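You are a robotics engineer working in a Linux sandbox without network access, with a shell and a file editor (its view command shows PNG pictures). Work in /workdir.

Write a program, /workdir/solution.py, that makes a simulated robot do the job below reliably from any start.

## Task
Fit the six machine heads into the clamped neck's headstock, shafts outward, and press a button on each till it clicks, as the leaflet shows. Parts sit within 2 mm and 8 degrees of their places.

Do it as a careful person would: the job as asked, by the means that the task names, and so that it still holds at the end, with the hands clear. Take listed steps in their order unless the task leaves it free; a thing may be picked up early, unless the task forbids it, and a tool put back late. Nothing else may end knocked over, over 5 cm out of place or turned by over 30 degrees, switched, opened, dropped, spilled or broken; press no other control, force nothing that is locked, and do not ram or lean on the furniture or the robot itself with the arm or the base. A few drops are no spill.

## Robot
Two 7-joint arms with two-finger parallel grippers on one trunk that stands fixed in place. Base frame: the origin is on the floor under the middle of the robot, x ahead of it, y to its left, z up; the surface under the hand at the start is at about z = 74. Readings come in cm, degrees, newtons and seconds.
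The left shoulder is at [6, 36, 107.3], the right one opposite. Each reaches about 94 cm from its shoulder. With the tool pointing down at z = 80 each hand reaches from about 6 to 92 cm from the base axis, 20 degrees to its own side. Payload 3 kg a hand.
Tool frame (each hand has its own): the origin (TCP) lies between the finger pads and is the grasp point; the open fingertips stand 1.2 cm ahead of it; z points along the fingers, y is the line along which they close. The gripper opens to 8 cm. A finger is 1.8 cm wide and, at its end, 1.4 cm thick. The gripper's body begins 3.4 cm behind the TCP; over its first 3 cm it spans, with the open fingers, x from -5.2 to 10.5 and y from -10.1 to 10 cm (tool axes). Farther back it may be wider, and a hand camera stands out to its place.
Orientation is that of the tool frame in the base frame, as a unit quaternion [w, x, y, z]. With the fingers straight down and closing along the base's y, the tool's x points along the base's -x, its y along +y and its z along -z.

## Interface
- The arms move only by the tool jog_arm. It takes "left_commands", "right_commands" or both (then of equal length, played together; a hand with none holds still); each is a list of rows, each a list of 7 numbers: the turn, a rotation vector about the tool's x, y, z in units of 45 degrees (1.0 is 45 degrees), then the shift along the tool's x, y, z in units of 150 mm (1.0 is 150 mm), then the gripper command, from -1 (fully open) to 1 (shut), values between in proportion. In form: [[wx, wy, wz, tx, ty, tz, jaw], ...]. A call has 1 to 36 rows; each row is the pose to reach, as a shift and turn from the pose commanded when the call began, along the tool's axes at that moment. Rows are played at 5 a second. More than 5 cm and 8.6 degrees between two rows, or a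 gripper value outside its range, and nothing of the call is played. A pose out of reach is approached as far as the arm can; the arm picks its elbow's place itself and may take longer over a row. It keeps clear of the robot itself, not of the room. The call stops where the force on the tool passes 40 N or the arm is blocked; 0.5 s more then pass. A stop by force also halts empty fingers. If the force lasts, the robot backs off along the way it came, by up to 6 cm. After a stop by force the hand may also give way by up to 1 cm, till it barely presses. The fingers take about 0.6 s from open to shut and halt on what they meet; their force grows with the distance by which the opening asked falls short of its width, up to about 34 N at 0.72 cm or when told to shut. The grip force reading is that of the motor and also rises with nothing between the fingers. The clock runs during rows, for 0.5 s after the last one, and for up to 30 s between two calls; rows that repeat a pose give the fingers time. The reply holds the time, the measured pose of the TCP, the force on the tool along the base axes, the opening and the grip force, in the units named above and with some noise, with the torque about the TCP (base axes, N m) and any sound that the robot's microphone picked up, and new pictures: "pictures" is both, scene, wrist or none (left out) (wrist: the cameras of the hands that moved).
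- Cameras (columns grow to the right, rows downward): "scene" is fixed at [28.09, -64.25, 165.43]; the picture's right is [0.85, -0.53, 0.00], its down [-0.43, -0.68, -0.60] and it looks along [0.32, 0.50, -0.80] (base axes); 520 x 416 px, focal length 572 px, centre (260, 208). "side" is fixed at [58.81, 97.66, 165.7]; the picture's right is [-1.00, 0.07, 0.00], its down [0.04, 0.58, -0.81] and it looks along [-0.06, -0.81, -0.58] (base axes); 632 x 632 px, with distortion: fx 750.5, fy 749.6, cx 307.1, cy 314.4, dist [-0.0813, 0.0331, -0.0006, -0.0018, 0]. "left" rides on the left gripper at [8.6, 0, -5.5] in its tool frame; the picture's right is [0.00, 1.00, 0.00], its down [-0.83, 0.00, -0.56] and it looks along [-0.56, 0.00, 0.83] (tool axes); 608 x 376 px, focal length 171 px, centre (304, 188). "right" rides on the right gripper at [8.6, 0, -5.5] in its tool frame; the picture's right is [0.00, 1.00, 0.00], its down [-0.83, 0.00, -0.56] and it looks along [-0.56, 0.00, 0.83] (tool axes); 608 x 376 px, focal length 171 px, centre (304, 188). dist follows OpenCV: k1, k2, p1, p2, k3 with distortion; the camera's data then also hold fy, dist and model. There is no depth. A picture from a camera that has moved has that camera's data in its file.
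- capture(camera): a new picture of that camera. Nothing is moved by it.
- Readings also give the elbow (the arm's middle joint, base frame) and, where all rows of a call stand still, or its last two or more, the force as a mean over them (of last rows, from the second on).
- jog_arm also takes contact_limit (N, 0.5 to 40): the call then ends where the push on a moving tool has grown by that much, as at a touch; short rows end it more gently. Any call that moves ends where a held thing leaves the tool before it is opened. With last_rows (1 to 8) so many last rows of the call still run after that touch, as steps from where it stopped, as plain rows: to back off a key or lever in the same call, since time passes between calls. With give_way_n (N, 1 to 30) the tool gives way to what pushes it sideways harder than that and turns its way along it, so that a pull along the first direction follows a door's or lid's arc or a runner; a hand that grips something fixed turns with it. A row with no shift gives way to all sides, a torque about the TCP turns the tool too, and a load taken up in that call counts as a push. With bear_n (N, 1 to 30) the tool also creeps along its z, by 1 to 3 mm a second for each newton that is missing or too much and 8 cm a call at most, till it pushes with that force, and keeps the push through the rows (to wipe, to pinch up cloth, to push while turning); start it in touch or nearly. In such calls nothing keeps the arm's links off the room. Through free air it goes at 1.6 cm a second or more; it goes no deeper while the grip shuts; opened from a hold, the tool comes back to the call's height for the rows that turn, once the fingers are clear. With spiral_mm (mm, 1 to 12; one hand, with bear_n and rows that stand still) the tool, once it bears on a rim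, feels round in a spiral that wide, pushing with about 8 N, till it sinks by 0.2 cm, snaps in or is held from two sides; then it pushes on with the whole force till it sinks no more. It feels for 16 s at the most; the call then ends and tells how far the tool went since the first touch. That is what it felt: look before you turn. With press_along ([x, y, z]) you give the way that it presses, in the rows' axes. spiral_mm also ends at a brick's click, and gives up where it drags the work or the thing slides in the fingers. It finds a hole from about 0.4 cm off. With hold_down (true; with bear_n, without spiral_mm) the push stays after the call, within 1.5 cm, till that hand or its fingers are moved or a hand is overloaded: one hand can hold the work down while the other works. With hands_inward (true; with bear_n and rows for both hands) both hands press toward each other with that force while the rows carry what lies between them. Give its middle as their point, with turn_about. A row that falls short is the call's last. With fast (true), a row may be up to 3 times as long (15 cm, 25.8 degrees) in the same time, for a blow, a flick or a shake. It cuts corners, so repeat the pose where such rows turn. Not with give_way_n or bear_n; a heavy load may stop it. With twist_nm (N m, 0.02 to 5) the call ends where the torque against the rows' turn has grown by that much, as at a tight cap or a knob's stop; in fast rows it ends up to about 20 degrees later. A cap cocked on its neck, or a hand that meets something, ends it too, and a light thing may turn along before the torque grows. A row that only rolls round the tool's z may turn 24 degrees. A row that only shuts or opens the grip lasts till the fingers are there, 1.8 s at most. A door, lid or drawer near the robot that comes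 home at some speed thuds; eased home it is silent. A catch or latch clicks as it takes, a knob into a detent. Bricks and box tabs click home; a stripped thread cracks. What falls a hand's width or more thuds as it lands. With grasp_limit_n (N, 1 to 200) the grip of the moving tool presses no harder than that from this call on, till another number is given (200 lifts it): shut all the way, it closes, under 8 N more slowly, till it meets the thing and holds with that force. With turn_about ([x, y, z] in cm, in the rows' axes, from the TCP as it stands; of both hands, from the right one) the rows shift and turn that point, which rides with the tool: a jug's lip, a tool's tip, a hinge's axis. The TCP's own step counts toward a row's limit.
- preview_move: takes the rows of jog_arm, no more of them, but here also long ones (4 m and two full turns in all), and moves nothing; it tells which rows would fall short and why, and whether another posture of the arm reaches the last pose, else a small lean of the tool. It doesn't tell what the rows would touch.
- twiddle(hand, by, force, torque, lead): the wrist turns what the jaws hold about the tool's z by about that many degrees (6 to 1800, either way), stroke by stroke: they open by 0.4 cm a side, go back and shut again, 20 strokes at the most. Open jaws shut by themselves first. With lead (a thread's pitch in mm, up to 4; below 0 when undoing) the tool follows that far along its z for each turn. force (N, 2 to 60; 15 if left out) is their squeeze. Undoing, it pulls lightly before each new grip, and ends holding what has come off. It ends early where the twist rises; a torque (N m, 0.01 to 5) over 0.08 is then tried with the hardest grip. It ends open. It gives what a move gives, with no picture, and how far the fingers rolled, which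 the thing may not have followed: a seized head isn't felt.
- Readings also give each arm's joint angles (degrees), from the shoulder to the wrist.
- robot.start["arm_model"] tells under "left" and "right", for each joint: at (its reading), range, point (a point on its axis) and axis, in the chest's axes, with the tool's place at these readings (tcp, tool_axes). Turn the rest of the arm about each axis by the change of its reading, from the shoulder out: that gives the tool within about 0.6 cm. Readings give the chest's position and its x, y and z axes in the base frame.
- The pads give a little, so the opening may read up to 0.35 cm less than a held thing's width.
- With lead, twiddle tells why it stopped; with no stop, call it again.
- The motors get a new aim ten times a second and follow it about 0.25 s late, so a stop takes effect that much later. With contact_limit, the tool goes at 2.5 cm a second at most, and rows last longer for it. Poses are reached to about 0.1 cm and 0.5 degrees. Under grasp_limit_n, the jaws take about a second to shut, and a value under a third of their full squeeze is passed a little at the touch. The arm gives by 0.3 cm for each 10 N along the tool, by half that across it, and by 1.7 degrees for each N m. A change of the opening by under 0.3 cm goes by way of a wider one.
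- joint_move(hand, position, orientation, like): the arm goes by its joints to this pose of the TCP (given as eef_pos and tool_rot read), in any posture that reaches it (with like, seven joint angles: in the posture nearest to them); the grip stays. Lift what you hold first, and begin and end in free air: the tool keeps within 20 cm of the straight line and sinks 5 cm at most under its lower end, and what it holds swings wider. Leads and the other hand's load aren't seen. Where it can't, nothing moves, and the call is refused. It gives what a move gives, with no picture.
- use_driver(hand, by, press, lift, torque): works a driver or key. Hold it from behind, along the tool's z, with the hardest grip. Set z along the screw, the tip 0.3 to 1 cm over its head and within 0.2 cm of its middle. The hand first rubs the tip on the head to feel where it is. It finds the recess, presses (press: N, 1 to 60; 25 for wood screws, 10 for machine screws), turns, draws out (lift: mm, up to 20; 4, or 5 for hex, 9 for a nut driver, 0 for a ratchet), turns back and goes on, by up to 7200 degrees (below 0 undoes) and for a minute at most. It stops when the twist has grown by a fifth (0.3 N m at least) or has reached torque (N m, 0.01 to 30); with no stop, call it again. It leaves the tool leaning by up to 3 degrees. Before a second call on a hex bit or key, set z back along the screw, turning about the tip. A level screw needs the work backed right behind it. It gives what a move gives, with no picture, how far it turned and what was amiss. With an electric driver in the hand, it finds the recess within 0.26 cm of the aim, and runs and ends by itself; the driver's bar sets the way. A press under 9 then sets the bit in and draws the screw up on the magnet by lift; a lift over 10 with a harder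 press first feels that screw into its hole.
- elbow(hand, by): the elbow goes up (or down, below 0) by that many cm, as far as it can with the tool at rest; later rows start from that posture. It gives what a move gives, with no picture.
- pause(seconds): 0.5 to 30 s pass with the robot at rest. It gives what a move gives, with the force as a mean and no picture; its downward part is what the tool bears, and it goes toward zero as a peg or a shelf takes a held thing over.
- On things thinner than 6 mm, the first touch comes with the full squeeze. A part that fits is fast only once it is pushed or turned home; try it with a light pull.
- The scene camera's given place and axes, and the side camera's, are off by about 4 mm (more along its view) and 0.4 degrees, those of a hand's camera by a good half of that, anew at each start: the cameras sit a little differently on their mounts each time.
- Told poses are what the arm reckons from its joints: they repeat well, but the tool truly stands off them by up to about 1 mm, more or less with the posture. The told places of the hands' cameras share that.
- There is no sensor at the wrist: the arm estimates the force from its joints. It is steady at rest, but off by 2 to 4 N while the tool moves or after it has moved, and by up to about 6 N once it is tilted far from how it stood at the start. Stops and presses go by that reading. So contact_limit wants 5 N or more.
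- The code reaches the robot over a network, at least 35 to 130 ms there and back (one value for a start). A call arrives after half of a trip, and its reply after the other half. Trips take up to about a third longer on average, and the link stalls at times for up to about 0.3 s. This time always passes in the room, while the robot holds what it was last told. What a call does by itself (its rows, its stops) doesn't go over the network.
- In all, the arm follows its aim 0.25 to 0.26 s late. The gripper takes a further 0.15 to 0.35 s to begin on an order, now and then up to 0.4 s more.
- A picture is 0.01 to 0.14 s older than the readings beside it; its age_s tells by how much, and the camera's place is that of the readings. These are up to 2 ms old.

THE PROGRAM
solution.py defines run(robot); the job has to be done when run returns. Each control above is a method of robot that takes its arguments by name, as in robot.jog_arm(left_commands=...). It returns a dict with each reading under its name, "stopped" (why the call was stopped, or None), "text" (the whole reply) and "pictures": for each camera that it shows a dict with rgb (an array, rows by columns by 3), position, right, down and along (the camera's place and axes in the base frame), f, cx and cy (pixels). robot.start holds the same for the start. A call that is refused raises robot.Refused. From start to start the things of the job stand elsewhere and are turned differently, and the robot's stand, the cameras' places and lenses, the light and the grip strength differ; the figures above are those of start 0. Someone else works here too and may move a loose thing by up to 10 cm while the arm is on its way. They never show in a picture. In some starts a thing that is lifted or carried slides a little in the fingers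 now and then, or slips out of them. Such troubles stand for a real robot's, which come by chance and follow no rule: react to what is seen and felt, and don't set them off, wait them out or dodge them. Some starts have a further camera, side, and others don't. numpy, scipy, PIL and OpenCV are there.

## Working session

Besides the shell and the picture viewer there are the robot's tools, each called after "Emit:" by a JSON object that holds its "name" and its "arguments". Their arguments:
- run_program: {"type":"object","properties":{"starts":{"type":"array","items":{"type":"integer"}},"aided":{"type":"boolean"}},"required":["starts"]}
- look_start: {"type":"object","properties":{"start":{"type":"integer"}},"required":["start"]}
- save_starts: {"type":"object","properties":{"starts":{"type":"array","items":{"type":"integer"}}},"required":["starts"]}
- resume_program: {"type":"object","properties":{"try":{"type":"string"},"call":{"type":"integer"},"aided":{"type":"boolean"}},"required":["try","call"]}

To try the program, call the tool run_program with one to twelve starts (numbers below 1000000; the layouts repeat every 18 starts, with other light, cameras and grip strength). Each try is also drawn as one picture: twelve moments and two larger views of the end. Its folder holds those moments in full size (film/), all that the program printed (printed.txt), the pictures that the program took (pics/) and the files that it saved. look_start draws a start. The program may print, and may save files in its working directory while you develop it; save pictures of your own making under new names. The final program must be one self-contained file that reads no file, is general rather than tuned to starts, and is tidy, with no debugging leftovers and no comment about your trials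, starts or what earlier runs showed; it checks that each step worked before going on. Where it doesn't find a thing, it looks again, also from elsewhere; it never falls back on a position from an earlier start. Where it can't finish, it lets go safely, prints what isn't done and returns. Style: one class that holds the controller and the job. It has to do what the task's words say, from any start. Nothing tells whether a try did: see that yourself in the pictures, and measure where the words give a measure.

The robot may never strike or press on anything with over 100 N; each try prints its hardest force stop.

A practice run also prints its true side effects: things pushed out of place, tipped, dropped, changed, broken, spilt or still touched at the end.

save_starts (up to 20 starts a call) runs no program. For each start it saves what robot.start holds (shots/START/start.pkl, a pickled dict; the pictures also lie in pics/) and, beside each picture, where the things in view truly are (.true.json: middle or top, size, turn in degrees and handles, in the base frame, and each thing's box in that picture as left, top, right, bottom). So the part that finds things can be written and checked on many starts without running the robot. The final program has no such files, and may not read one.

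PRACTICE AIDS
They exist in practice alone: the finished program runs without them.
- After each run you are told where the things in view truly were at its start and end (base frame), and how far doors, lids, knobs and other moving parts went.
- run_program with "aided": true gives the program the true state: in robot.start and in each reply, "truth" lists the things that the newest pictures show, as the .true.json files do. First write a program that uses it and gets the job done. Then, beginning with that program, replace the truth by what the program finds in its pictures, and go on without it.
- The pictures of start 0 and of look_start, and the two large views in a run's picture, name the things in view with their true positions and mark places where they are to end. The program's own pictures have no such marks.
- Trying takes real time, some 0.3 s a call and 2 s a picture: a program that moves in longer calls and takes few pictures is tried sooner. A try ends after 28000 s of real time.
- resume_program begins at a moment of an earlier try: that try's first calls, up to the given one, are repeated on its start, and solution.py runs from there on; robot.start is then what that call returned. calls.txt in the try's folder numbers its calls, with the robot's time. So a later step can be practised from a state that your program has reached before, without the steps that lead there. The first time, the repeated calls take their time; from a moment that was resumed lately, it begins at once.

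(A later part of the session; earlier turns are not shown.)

Emit:
{"name": "run_program", "arguments": {"starts": [72,73,74,75,76,77,78,79,80,81,82,83]}}

```text
start 72: the program ran to its end; ended at 592 s after 341 calls; force stops 0; side effects: none; picture: runs/051_start72/film.png
truly, at the start (base frame, cm): machine head middle [49.3, 24.9, 76.6], turned -106.0 degrees; machine head middle [47.9, 19.9, 76.6], turned -106.0 degrees; machine head middle [46.5, 14.9, 76.6], turned -106.0 degrees; machine head middle [55.8, 23.1, 76.6], turned -106.0 degrees; machine head middle [54.4, 18.1, 76.6], turned -106.0 degrees; machine head middle [53.0, 13.1, 76.6], turned -106.0 degrees; tuning button middle [78.5, 18.0, 76.3], turned -88.0 degrees; tuning button middle [78.7, 12.8, 76.3], turned -88.0 degrees; tuning button middle [78.9, 7.6, 76.3], turned -88.0 degrees; tuning button middle [83.7, 18.2, 76.3], turned -88.0 degrees; tuning button middle [83.9, 13.0, 76.3], turned -88.0 degrees; tuning button middle [84.1, 7.8, 76.3], turned -88.0 degrees; drilled walnut block middle [51.2, 19.0, 75.6], turned -106.0 degrees
truly, at the end (base frame, cm): machine head middle [63.9, -11.0, 79.6], turned -90.0 degrees; machine head middle [63.9, -7.0, 79.6], turned -91.0 degrees; machine head middle [63.9, -3.0, 79.6], turned -89.0 degrees; machine head middle [57.5, -11.0, 79.6], turned 90.0 degrees; machine head middle [57.5, -7.0, 79.6], turned 90.0 degrees; machine head middle [57.5, -3.0, 79.6], turned 91.0 degrees; tuning button middle [66.4, -11.0, 80.9], turned 90.0 degrees; tuning button middle [66.4, -7.1, 80.9], turned 89.0 degrees; tuning button middle [66.4, -2.9, 80.9], turned 91.0 degrees; tuning button middle [55.0, -11.0, 80.9],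 turned 90.0 degrees; tuning button middle [55.0, -7.0, 80.9], turned 90.0 degrees; tuning button middle [55.0, -3.0, 80.9], turned 91.0 degrees; drilled walnut block middle [51.2, 19.0, 75.6], turned -106.0 degrees
All six heads and buttons are fitted.

start 73: the program ran to its end; ended at 547 s after 329 calls; force stops 0; side effects: none; picture: runs/051_start73/film.png
truly, at the start (base frame, cm): machine head middle [49.6, 30.6, 76.6], turned -106.0 degrees; machine head middle [48.1, 25.6, 76.6], turned -106.0 degrees; machine head middle [46.7, 20.6, 76.6], turned -106.0 degrees; machine head middle [56.1, 28.7, 76.6], turned -106.0 degrees; machine head middle [54.6, 23.7, 76.6], turned -106.0 degrees; machine head middle [53.2, 18.7, 76.6], turned -106.0 degrees; tuning button middle [66.4, 30.3, 76.3], turned -100.0 degrees; tuning button middle [65.6, 25.2, 76.3], turned -100.0 degrees; tuning button middle [64.7, 20.1, 76.3], turned -100.0 degrees; tuning button middle [71.6, 29.5, 76.3], turned -100.0 degrees; tuning button middle [70.7, 24.3, 76.3], turned -100.0 degrees; tuning button middle [69.8, 19.2, 76.3], turned -100.0 degrees; drilled walnut block middle [51.5, 24.6, 75.6], turned -106.0 degrees
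truly, at the end (base frame, cm): machine head middle [68.9, 7.0, 79.6], turned -90.0 degrees; machine head middle [68.9, -1.0, 79.6], turned -89.0 degrees; machine head middle [68.9, 3.0, 79.6], turned -90.0 degrees; machine head middle [62.5, 7.0, 79.6], turned 90.0 degrees; machine head middle [62.5, -1.0, 79.6], turned 91.0 degrees; machine head middle [62.5, 3.0, 79.6], turned 91.0 degrees; tuning button middle [71.4, 3.1, 80.9], turned 90.0 degrees; tuning button middle [71.4, -1.0, 80.9], turned 91.0 degrees; tuning button middle [71.4, 7.0, 80.9], turned 90.0 degrees; tuning button middle [60.0, 2.9, 80.9], turned 91.0 degrees; tuning button middle [60.0, -1.0, 80.9], turned 91.0 degrees; tuning button middle [60.0, 7.0, 80.9], turned 90.0 degrees; drilled walnut block middle [51.5, 24.6, 75.6], turned -106.0 degrees; grooved walnut block middle [68.1, 24.8, 74.9], turned -99.0 degrees
All six heads and buttons are fitted.

start 74: the program ran to its end; ended at 534 s after 316 calls; force stops 0; side effects: none; picture: runs/051_start74/film.png
truly, at the start (base frame, cm): machine head middle [49.6, 14.0, 76.6], turned -115.0 degrees; machine head middle [47.4, 9.3, 76.6], turned -115.0 degrees; machine head middle [45.2, 4.6, 76.6], turned -115.0 degrees; machine head middle [55.7, 11.2, 76.6], turned -115.0 degrees; machine head middle [53.6, 6.5, 76.6], turned -115.0 degrees; machine head middle [51.4, 1.7, 76.6], turned -115.0 degrees; tuning button middle [67.4, 19.1, 76.3], turned -96.0 degrees; tuning button middle [66.9, 13.9, 76.3], turned -96.0 degrees; tuning button middle [66.3, 8.7, 76.3], turned -96.0 degrees; tuning button middle [72.5, 18.6, 76.3], turned -96.0 degrees; tuning button middle [72.0, 13.4, 76.3], turned -96.0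 degrees; tuning button middle [71.5, 8.2, 76.3], turned -96.0 degrees; drilled walnut block middle [50.6, 7.9, 75.6], turned -115.0 degrees
truly, at the end (base frame, cm): machine head middle [63.9, -16.0, 79.6], turned -90.0 degrees; machine head middle [63.9, -12.0, 79.6], turned -90.0 degrees; machine head middle [63.9, -8.0, 79.6], turned -91.0 degrees; machine head middle [57.5, -16.0, 79.6], turned 91.0 degrees; machine head middle [57.5, -12.0, 79.6], turned 89.0 degrees; machine head middle [57.5, -8.0, 79.6], turned 89.0 degrees; tuning button middle [66.4, -16.0, 80.9], turned 90.0 degrees; tuning button middle [66.4, -12.0, 80.9], turned 90.0 degrees; tuning button middle [66.4, -8.1, 80.9], turned 89.0 degrees; tuning button middle [55.0, -16.1, 80.9], turned 91.0 degrees; tuning button middle [55.0, -11.9, 80.9], turned 89.0 degrees; tuning button middle [55.0, -7.9, 80.9], turned 89.0 degrees; drilled walnut block middle [50.6, 7.9, 75.6], turned -115.0 degrees; grooved walnut block middle [69.4, 13.7, 74.9], turned -96.0 degrees
All six heads and buttons are fitted.

start 75: the program ran to its end; ended at 584 s after 349 calls; force stops 0; side effects: none; picture: runs/051_start75/film.png
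truly, at the start (base frame, cm): machine head middle [42.3, 17.3, 76.6], turned -65.0 degrees; machine head middle [44.5, 12.6, 76.6], turned -65.0 degrees; machine head middle [46.7, 7.9, 76.6], turned -65.0 degrees; machine head middle [48.4, 20.2, 76.6], turned -65.0 degrees; machine head middle [50.7, 15.5, 76.6], turned -65.0 degrees; machine head middle [52.9, 10.8, 76.6], turned -65.0 degrees; tuning button middle [64.4, 20.4, 76.3], turned -105.0 degrees; tuning button middle [63.1, 15.4, 76.3], turned -105.0 degrees; tuning button middle [61.8, 10.3, 76.3], turned -105.0 degrees; tuning button middle [69.4, 19.1, 76.3], turned -105.0 degrees; tuning button middle [68.1, 14.0, 76.3], turned -105.0 degrees; tuning button middle [66.8, 9.0, 76.3], turned -105.0 degrees; drilled walnut block middle [47.7, 14.1, 75.6], turned -65.0 degrees
truly, at the end (base frame, cm): machine head middle [68.9, -11.0, 79.6], turned -90.0 degrees; machine head middle [68.9, -7.0, 79.6], turned -89.0 degrees; machine head middle [62.5, -7.0, 79.6], turned 91.0 degrees; machine head middle [68.9, -3.0, 79.6], turned -89.0 degrees; machine head middle [62.5, -11.0, 79.6], turned 91.0 degrees; machine head middle [62.5, -3.0, 79.6], turned 90.0 degrees; tuning button middle [71.4, -11.0, 80.9], turned 90.0 degrees; tuning button middle [71.5, -7.0, 80.9], turned 91.0 degrees; tuning button middle [71.4, -3.0, 80.9], turned 91.0 degrees; tuning button middle [60.0, -11.1, 80.9], turned 91.0 degrees; tuning button middle [60.0, -7.1, 80.9], turned 91.0 degrees; tuning button middle [60.0, -3.0, 80.9], turned 90.0 degrees; drilled walnut block middle [47.7, 14.1, 75.6], turned -65.0 degrees; grooved walnut block middle [65.5, 14.7, 74.9], turned -104.0 degrees
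All six heads and buttons are fitted.

start 76: the program ran to its end; ended at 699 s after 414 calls; force stops 0; side effects: none; picture: runs/051_start76/film.png
truly, at the start (base frame, cm): machine head middle [48.9, 14.6, 76.6], turned -110.0 degrees; machine head middle [47.1, 9.8, 76.6], turned -110.0 degrees; machine head middle [45.3, 4.9, 76.6], turned -110.0 degrees; machine head middle [55.3, 12.3, 76.6], turned -110.0 degrees; machine head middle [53.5, 7.4, 76.6], turned -110.0 degrees; machine head middle [51.6, 2.5, 76.6], turned -110.0 degrees; tuning button middle [72.6, 22.9, 76.3], turned -92.0 degrees; tuning button middle [72.5, 17.7, 76.3], turned -92.0 degrees; tuning button middle [72.3, 12.5, 76.3], turned -92.0 degrees; tuning button middle [77.8, 22.7, 76.3], turned -92.0 degrees; tuning button middle [77.7, 17.5, 76.3], turned -92.0 degrees; tuning button middle [77.5, 12.3, 76.3], turned -92.0 degrees; drilled walnut block middle [50.3, 8.5, 75.6], turned -110.0 degrees
truly, at the end (base frame, cm): machine head middle [68.9, -6.0, 79.6], turned -91.0 degrees; machine head middle [68.9, -2.0, 79.6], turned -91.0 degrees; machine head middle [68.9, 2.0, 79.6], turned -90.0 degrees; machine head middle [62.5, -6.0, 79.6], turned 90.0 degrees; machine head middle [62.5, -2.0, 79.6], turned 90.0 degrees; machine head middle [62.5, 2.0, 79.6], turned 89.0 degrees; tuning button middle [71.4, -6.0, 80.9], turned 89.0 degrees; tuning button middle [71.4, -2.0, 80.9], turned 89.0 degrees; tuning button middle [71.4, 2.0, 80.9], turned 90.0 degrees; tuning button middle [60.0, -6.0, 80.9], turned 90.0 degrees; tuning button middle [60.0, -2.0, 80.9], turned 90.0 degrees; tuning button middle [63.1, -1.2, 76.6], turned -40.0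 degrees; drilled walnut block middle [50.3, 8.5, 75.6], turned -110.0 degrees; grooved walnut block middle [75.1, 17.6, 74.9], turned -92.0 degrees
near hole 3: the button is not on the shaft
near hole 3: no fallen button can be had
near hole 3: no fallen button can be had
Not done: the button at near hole 3.

start 77: the program ran to its end; ended at 581 s after 337 calls; force stops 0; side effects: none; picture: runs/051_start77/film.png
truly, at the start (base frame, cm): machine head middle [48.9, 14.4, 76.6], turned -94.0 degrees; machine head middle [48.5, 9.2, 76.6], turned -94.0 degrees; machine head middle [48.2, 4.0, 76.6], turned -94.0 degrees; machine head middle [55.6, 14.0, 76.6], turned -94.0 degrees; machine head middle [55.3, 8.8, 76.6], turned -94.0 degrees; machine head middle [55.0, 3.6, 76.6], turned -94.0 degrees; tuning button middle [75.0, 23.1, 76.3], turned -100.0 degrees; tuning button middle [74.0, 18.0, 76.3], turned -100.0 degrees; tuning button middle [73.1, 12.9, 76.3], turned -100.0 degrees; tuning button middle [80.1, 22.1, 76.3], turned -100.0 degrees; tuning button middle [79.2, 17.0, 76.3], turned -100.0 degrees; tuning button middle [78.2, 11.9, 76.3], turned -100.0 degrees
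truly, at the end (base frame, cm): machine head middle [68.9, -6.0, 79.6], turned -89.0 degrees; machine head middle [68.9, -2.0, 79.6], turned -91.0 degrees; machine head middle [68.9, 2.0, 79.6], turned -90.0 degrees; machine head middle [62.5, -6.0, 79.6], turned 90.0 degrees; machine head middle [62.5, -2.0, 79.6], turned 90.0 degrees; machine head middle [62.5, 2.0, 79.6], turned 89.0 degrees; tuning button middle [71.4, -5.9, 80.9], turned 91.0 degrees; tuning button middle [71.4, -2.0, 80.9], turned 89.0 degrees; tuning button middle [71.4, 2.0, 80.9], turned 90.0 degrees; tuning button middle [60.0, -2.0, 80.9], turned 90.0 degrees; tuning button middle [60.0, -6.0, 80.9], turned 90.0 degrees; tuning button middle [60.0, 2.1, 80.9], turned 89.0 degrees; drilled walnut block middle [52.0, 9.0, 75.6], turned -94.0 degrees; grooved walnut block middle [76.6, 17.5, 74.9], turned -101.0 degrees
All six heads and buttons are fitted.

start 78: the program ran to its end; ended at 586 s after 341 calls; force stops 0; side effects: none; picture: runs/051_start78/film.png
truly, at the start (base frame, cm): machine head middle [48.1, 12.4, 76.6], turned -64.0 degrees; machine head middle [50.4, 7.8, 76.6], turned -64.0 degrees; machine head middle [52.7, 3.1, 76.6], turned -64.0 degrees; machine head middle [54.2, 15.5, 76.6], turned -64.0 degrees; machine head middle [56.5, 10.8, 76.6], turned -64.0 degrees; machine head middle [58.8, 6.1, 76.6], turned -64.0 degrees; tuning button middle [75.2, 13.0, 76.3], turned -121.0 degrees; tuning button middle [72.5, 8.6, 76.3], turned -121.0 degrees; tuning button middle [69.8, 4.1, 76.3], turned -121.0 degrees; tuning button middle [79.6, 10.3, 76.3], turned -121.0 degrees; tuning button middle [76.9, 5.9, 76.3], turned -121.0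 degrees; tuning button middle [74.2, 1.4, 76.3], turned -121.0 degrees; drilled walnut block middle [53.6, 9.3, 75.6], turned -64.0 degrees
truly, at the end (base frame, cm): machine head middle [63.9, -21.0, 79.6], turned -90.0 degrees; machine head middle [63.9, -13.0, 79.6], turned -90.0 degrees; machine head middle [57.5, -17.0, 79.6], turned 90.0 degrees; machine head middle [63.9, -17.0, 79.6], turned -90.0 degrees; machine head middle [57.5, -21.0, 79.6], turned 91.0 degrees; machine head middle [57.5, -13.0, 79.6], turned 90.0 degrees; tuning button middle [66.4, -13.0, 80.9], turned 90.0 degrees; tuning button middle [66.4, -17.0, 80.9], turned 90.0 degrees; tuning button middle [66.4, -21.0, 80.9], turned 90.0 degrees; tuning button middle [55.0, -13.0, 80.9], turned 90.0 degrees; tuning button middle [55.0, -17.0, 80.9], turned 90.0 degrees; tuning button middle [55.0, -21.0, 80.9], turned 91.0 degrees; drilled walnut block middle [53.6, 9.3, 75.6], turned -64.0 degrees; grooved walnut block middle [74.7, 7.2, 74.9], turned -121.0 degrees
All six heads and buttons are fitted.

start 79: the program ran to its end; ended at 630 s after 364 calls; force stops 0; side effects: none; picture: runs/051_start79/film.png
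truly, at the start (base frame, cm): machine head middle [46.4, 21.3, 76.6], turned -94.0 degrees; machine head middle [46.0, 16.1, 76.6], turned -94.0 degrees; machine head middle [45.6, 10.9, 76.6], turned -94.0 degrees; machine head middle [53.2, 20.8, 76.6], turned -94.0 degrees; machine head middle [52.8, 15.6, 76.6], turned -94.0 degrees; machine head middle [52.4, 10.4, 76.6], turned -94.0 degrees; tuning button middle [66.3, 13.1, 76.3], turned -74.0 degrees; tuning button middle [67.7, 8.1, 76.3], turned -74.0 degrees; tuning button middle [69.1, 3.1, 76.3], turned -74.0 degrees; tuning button middle [71.3, 14.6, 76.3], turned -74.0 degrees; tuning button middle [72.7, 9.6, 76.3], turned -74.0 degrees; tuning button middle [74.1, 4.6, 76.3], turned -74.0 degrees; leaflet middle [90.3, -12.6, 87.3], turned -88.0 degrees
truly, at the end (base frame, cm): machine head middle [63.9, -11.0, 79.6], turned -89.0 degrees; machine head middle [63.9, -7.0, 79.6], turned -89.0 degrees; machine head middle [63.9, -3.0, 79.6], turned -91.0 degrees; machine head middle [57.5, -11.0, 79.6], turned 90.0 degrees; machine head middle [57.5, -7.0, 79.6], turned 89.0 degrees; machine head middle [57.5, -3.0, 79.6], turned 89.0 degrees; tuning button middle [66.4, -10.9, 80.9], turned 91.0 degrees; tuning button middle [66.4, -7.0, 80.9], turned 91.0 degrees; tuning button middle [55.0, -11.0, 80.9], turned 90.0 degrees; tuning button middle [66.4, -3.1, 80.9], turned 89.0 degrees; tuning button middle [55.0, -7.0, 80.9], turned 89.0 degrees; tuning button middle [55.0, -3.0, 80.9], turned 89.0 degrees; drilled walnut block middle [49.5, 15.8, 75.6], turned -94.0 degrees; grooved walnut block middle [70.2, 8.9, 74.9], turned -74.0 degrees
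far hole 1: the part slipped out of the fingers
All six heads and buttons are fitted.

start 80: the program ran to its end; ended at 553 s after 315 calls; force stops 0; side effects: none; picture: runs/051_start80/film.png
truly, at the start (base frame, cm): machine head middle [46.3, 20.5, 76.6], turned -84.0 degrees; machine head middle [46.8, 15.3, 76.6], turned -84.0 degrees; machine head middle [47.4, 10.1, 76.6], turned -84.0 degrees; machine head middle [53.0, 21.2, 76.6], turned -84.0 degrees; machine head middle [53.6, 16.1, 76.6], turned -84.0 degrees; machine head middle [54.2, 10.9, 76.6], turned -84.0 degrees; tuning button middle [72.6, 27.3, 76.3], turned -118.0 degrees; tuning button middle [70.2, 22.7, 76.3], turned -118.0 degrees; tuning button middle [67.8, 18.1, 76.3], turned -118.0 degrees; tuning button middle [77.3, 24.9, 76.3], turned -118.0 degrees; tuning button middle [74.8, 20.3, 76.3], turned -118.0 degrees; tuning button middle [72.4, 15.7, 76.3], turned -118.0 degrees; drilled walnut block middle [50.3, 15.7, 75.6], turned -84.0 degrees; grooved walnut block middle [72.5, 21.5, 74.9], turned -118.0 degrees
truly, at the end (base frame, cm): machine head middle [68.9, -6.0, 79.6], turned -89.0 degrees; machine head middle [68.9, -2.0, 79.6], turned -89.0 degrees; machine head middle [68.9, 2.0, 79.6], turned -89.0 degrees; machine head middle [62.5, -6.0, 79.6], turned 90.0 degrees; machine head middle [62.5, -2.0, 79.6], turned 91.0 degrees; machine head middle [62.5, 1.9, 79.6], turned 91.0 degrees; tuning button middle [71.4, 2.1, 80.9], turned 91.0 degrees; tuning button middle [71.4, -2.0, 80.9], turned 91.0 degrees; tuning button middle [71.4, -5.9, 80.9], turned 91.0 degrees; tuning button middle [60.0, 1.9, 80.9], turned 91.0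 degrees; tuning button middle [60.0, -2.1, 80.9], turned 91.0 degrees; tuning button middle [60.0, -6.0, 80.9], turned 90.0 degrees; drilled walnut block middle [50.3, 15.7, 75.6], turned -84.0 degrees; grooved walnut block middle [72.6, 21.5, 74.9], turned -117.0 degrees
All six heads and buttons are fitted.

start 81: the program ran to its end; ended at 573 s after 342 calls; force stops 0; side effects: none; picture: runs/051_start81/film.png
truly, at the start (base frame, cm): machine head middle [57.5, 18.8, 76.6], turned -119.0 degrees; machine head middle [55.0, 14.3, 76.6], turned -119.0 degrees; machine head middle [52.4, 9.7, 76.6], turned -119.0 degrees; machine head middle [63.5, 15.5, 76.6], turned -119.0 degrees; machine head middle [60.9, 10.9, 76.6], turned -119.0 degrees; machine head middle [58.4, 6.4, 76.6], turned -119.0 degrees; tuning button middle [77.9, 24.6, 76.3], turned -101.0 degrees; tuning button middle [76.9, 19.5, 76.3], turned -101.0 degrees; tuning button middle [75.9, 14.4, 76.3], turned -101.0 degrees; tuning button middle [83.0, 23.6, 76.3], turned -101.0 degrees; tuning button middle [82.0, 18.5, 76.3], turned -101.0 degrees; tuning button middle [81.0, 13.4, 76.3], turned -101.0 degrees; drilled walnut block middle [58.0, 12.6, 75.6], turned -119.0 degrees
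truly, at the end (base frame, cm): machine head middle [73.9, 2.0, 79.6], turned -89.0 degrees; machine head middle [73.9, -2.0, 79.6], turned -89.0 degrees; machine head middle [73.9, -6.0, 79.6], turned -90.0 degrees; machine head middle [67.5, 2.0, 79.6], turned 89.0 degrees; machine head middle [67.5, -2.0, 79.6], turned 90.0 degrees; machine head middle [67.5, -6.0, 79.6], turned 91.0 degrees; tuning button middle [76.4, -2.0, 80.9], turned 91.0 degrees; tuning button middle [76.4, -6.0, 80.9], turned 90.0 degrees; tuning button middle [76.4, 2.0, 80.9], turned 91.0 degrees; tuning button middle [65.0, 2.0, 80.9], turned 89.0 degrees; tuning button middle [65.0, -6.1, 80.9], turned 91.0 degrees; tuning button middle [65.0, -2.0, 80.9], turned 90.0 degrees; drilled walnut block middle [58.0, 12.6, 75.6], turned -119.0 degrees; grooved walnut block middle [79.5, 19.0, 74.9], turned -101.0 degrees
All six heads and buttons are fitted.

start 82: the program ran to its end; ended at 582 s after 326 calls; force stops 0; side effects: none; picture: runs/051_start82/film.png
truly, at the start (base frame, cm): machine head middle [39.2, 19.2, 76.6], turned -63.0 degrees; machine head middle [41.6, 14.5, 76.6], turned -63.0 degrees; machine head middle [43.9, 9.9, 76.6], turned -63.0 degrees; machine head middle [45.3, 22.2, 76.6], turned -63.0 degrees; machine head middle [47.6, 17.6, 76.6], turned -63.0 degrees; machine head middle [50.0, 13.0, 76.6], turned -63.0 degrees; tuning button middle [72.8, 19.3, 76.3], turned -54.0 degrees; tuning button middle [75.9, 15.1, 76.3], turned -54.0 degrees; tuning button middle [78.9, 10.9, 76.3], turned -54.0 degrees; tuning button middle [77.1, 22.4, 76.3], turned -54.0 degrees; tuning button middle [80.1, 18.2, 76.3], turned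 -54.0 degrees; tuning button middle [83.1, 14.0, 76.3], turned -54.0 degrees; leaflet middle [86.2, -16.5, 87.3], turned -97.0 degrees
truly, at the end (base frame, cm): machine head middle [63.9, -11.0, 79.6], turned -90.0 degrees; machine head middle [63.9, -7.0, 79.6], turned -90.0 degrees; machine head middle [57.5, -7.0, 79.6], turned 90.0 degrees; machine head middle [63.9, -3.0, 79.6], turned -90.0 degrees; machine head middle [57.5, -11.0, 79.6], turned 90.0 degrees; machine head middle [57.5, -3.0, 79.6], turned 89.0 degrees; tuning button middle [66.4, -11.0, 80.9], turned 90.0 degrees; tuning button middle [66.4, -3.0, 80.9], turned 90.0 degrees; tuning button middle [55.0, -7.0, 80.9], turned 90.0 degrees; tuning button middle [66.4, -7.0, 80.9], turned 90.0 degrees; tuning button middle [55.0, -11.0, 80.9], turned 90.0 degrees; tuning button middle [55.0, -2.9, 80.9], turned 89.0 degrees; drilled walnut block middle [44.7, 16.1, 75.6], turned -63.0 degrees
All six heads and buttons are fitted.

start 83: the program ran to its end; ended at 638 s after 364 calls; force stops 0; side effects: none; picture: runs/051_start83/film.png
truly, at the start (base frame, cm): machine head middle [53.9, 12.7, 76.6], turned -83.0 degrees; machine head middle [54.5, 7.6, 76.6], turned -83.0 degrees; machine head middle [55.1, 2.4, 76.6], turned -83.0 degrees; machine head middle [60.7, 13.5, 76.6], turned -83.0 degrees; machine head middle [61.3, 8.4, 76.6], turned -83.0 degrees; machine head middle [61.9, 3.2, 76.6], turned -83.0 degrees; tuning button middle [75.1, 16.6, 76.3], turned -59.0 degrees; tuning button middle [77.8, 12.1, 76.3], turned -59.0 degrees; tuning button middle [80.5, 7.7, 76.3], turned -59.0 degrees; tuning button middle [79.6, 19.3, 76.3], turned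 -59.0 degrees; tuning button middle [82.3, 14.8, 76.3], turned -59.0 degrees; tuning button middle [85.0, 10.4, 76.3], turned -59.0 degrees; drilled walnut block middle [58.0, 8.0, 75.6], turned -83.0 degrees; leaflet middle [91.8, -19.6, 87.3], turned -88.0 degrees; grooved walnut block middle [80.1, 13.5, 74.9], turned -59.0 degrees
truly, at the end (base frame, cm): machine head middle [68.9, -16.0, 79.6], turned -89.0 degrees; machine head middle [68.9, -12.0, 79.6], turned -89.0 degrees; machine head middle [62.5, -16.0, 79.6], turned 90.0 degrees; machine head middle [68.9, -8.0, 79.6], turned -90.0 degrees; machine head middle [62.5, -12.0, 79.6], turned 89.0 degrees; machine head middle [62.5, -8.0, 79.6], turned 90.0 degrees; tuning button middle [71.4, -16.0, 80.9], turned 91.0 degrees; tuning button middle [71.4, -8.0, 80.9], turned 90.0 degrees; tuning button middle [60.0, -11.9, 80.9], turned 89.0 degrees; tuning button middle [71.4, -11.9, 80.9], turned 91.0 degrees; tuning button middle [60.0, -16.0, 80.9], turned 90.0 degrees; tuning button middle [60.0, -8.0, 80.9], turned 90.0 degrees; drilled walnut block middle [58.0, 8.0, 75.6], turned -83.0 degrees; grooved walnut block middle [80.0, 13.4, 74.9], turned -60.0 degrees
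far hole 3: the part slipped out of the fingers
All six heads and buttons are fitted.
```

```bash
cd /workdir && cmp solution.py src/job.py && echo same && ls runs/ | tail -15 && cat runs/051_start76/printed.txt && ls runs/051_start76/pics | wc -l && cat dev/pics.py
```

```text
same
049_start71
050_start63
050_start71
051_start72
051_start73
051_start74
051_start75
051_start76
051_start77
051_start78
051_start79
051_start80
051_start81
051_start82
051_start83
near hole 3: the button is not on the shaft
near hole 3: no fallen button can be had
near hole 3: no fallen button can be had
Not done: the button at near hole 3.
246
"""views from a run's pics/ folder (final builds keep no pkl)"""
from off import *
import json
def job_for(run):
    J=MachineHeadJob.__new__(MachineHeadJob); J.mount=np.zeros(6); J.run_=run; J.stock={"head":[],"button":[]}; J.seats=[]; J.overviews=[]; J.blocks={}; J.shoulder=np.array([6,36,107.3]); J.held=None
    J.files=sorted(glob.glob(f'/workdir/runs/{run}/pics/*_left.json'),key=lambda f:int(f.split('/')[-1].split('_')[0]))[1:]
    ns=[int(f.split('/')[-1].split('_')[0]) for f in J.files]; J.ns=ns
    s,c,yaw=J.hole_pattern(pic(J,ns[0],8),80.2)
    x,m=J.adjust([pic(J,n,8) for n in ns[1:6]],c,yaw)
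    J.centre,J.neck,J.mount=x[:3],upright(x[3]),x[4:10]
    J.seats=[SimpleNamespace(name=str(k),origin=J.centre+J.neck@h,frame=J.neck@upright(0 if h[0]>0 else 180),head=False,threaded=False) for k,h in enumerate(HOLES)]
    return J
CAM=np.array([[0,1,0],[-.8269,0,-.5623],[-.5623,0,.8269]]).T
def pic(J,n,opening=0):
    j=json.load(open(f'/workdir/runs/{J.run_}/pics/{n:03d}_left.json')); j['rgb']=cv2.imread(f'/workdir/runs/{J.run_}/pics/{n:03d}_left.png')[...,::-1]
    axes=np.stack([j[k] for k in ('right','down','along')],1); tool=axes@CAM.T
    J.place=np.array(j['position'])-tool@(8.6,0,-5.5); J.frame=Rotation.from_matrix(tool).as_matrix()@DOWN; J.reply={'left_opening':opening}
    J.robot=SimpleNamespace(capture=lambda **k:{'pictures':{'left':j}}); v=J.look(); v.name=str(n); return v
def inspect(J,v,seat):
    head = J.fit([v], HEAD_TOP[:-1], seat.origin, seat.frame, (0.3, 0.2, 0, 0, 0, 8))
    home = head.origin + head.frame @ (SHAFT_STOP, 0, SHAFT_HEIGHT)
    b = max((J.fit([v], BUTTON[:2], home + 0.3 * head.frame[:, 0], head.frame @ upright(0, 0, roll),(0.5, 0.08, 0.08, 16, 4, 4), tries=800) for roll in range(0, 180, 30)), key=lambda f: f.merit)
    return b, round(b.score,2), round(angles(b.frame)[2] % 180 - 90,1), ((b.origin-home)@seat.frame).round(2)
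if __name__=='__main__':
    J=job_for('045_start71'); print(J.centre)
    for n in (212,218,223,227,232,234,236,238,240,242,245): print(n,inspect(J,pic(J,n),J.seats[1])[1:])
```

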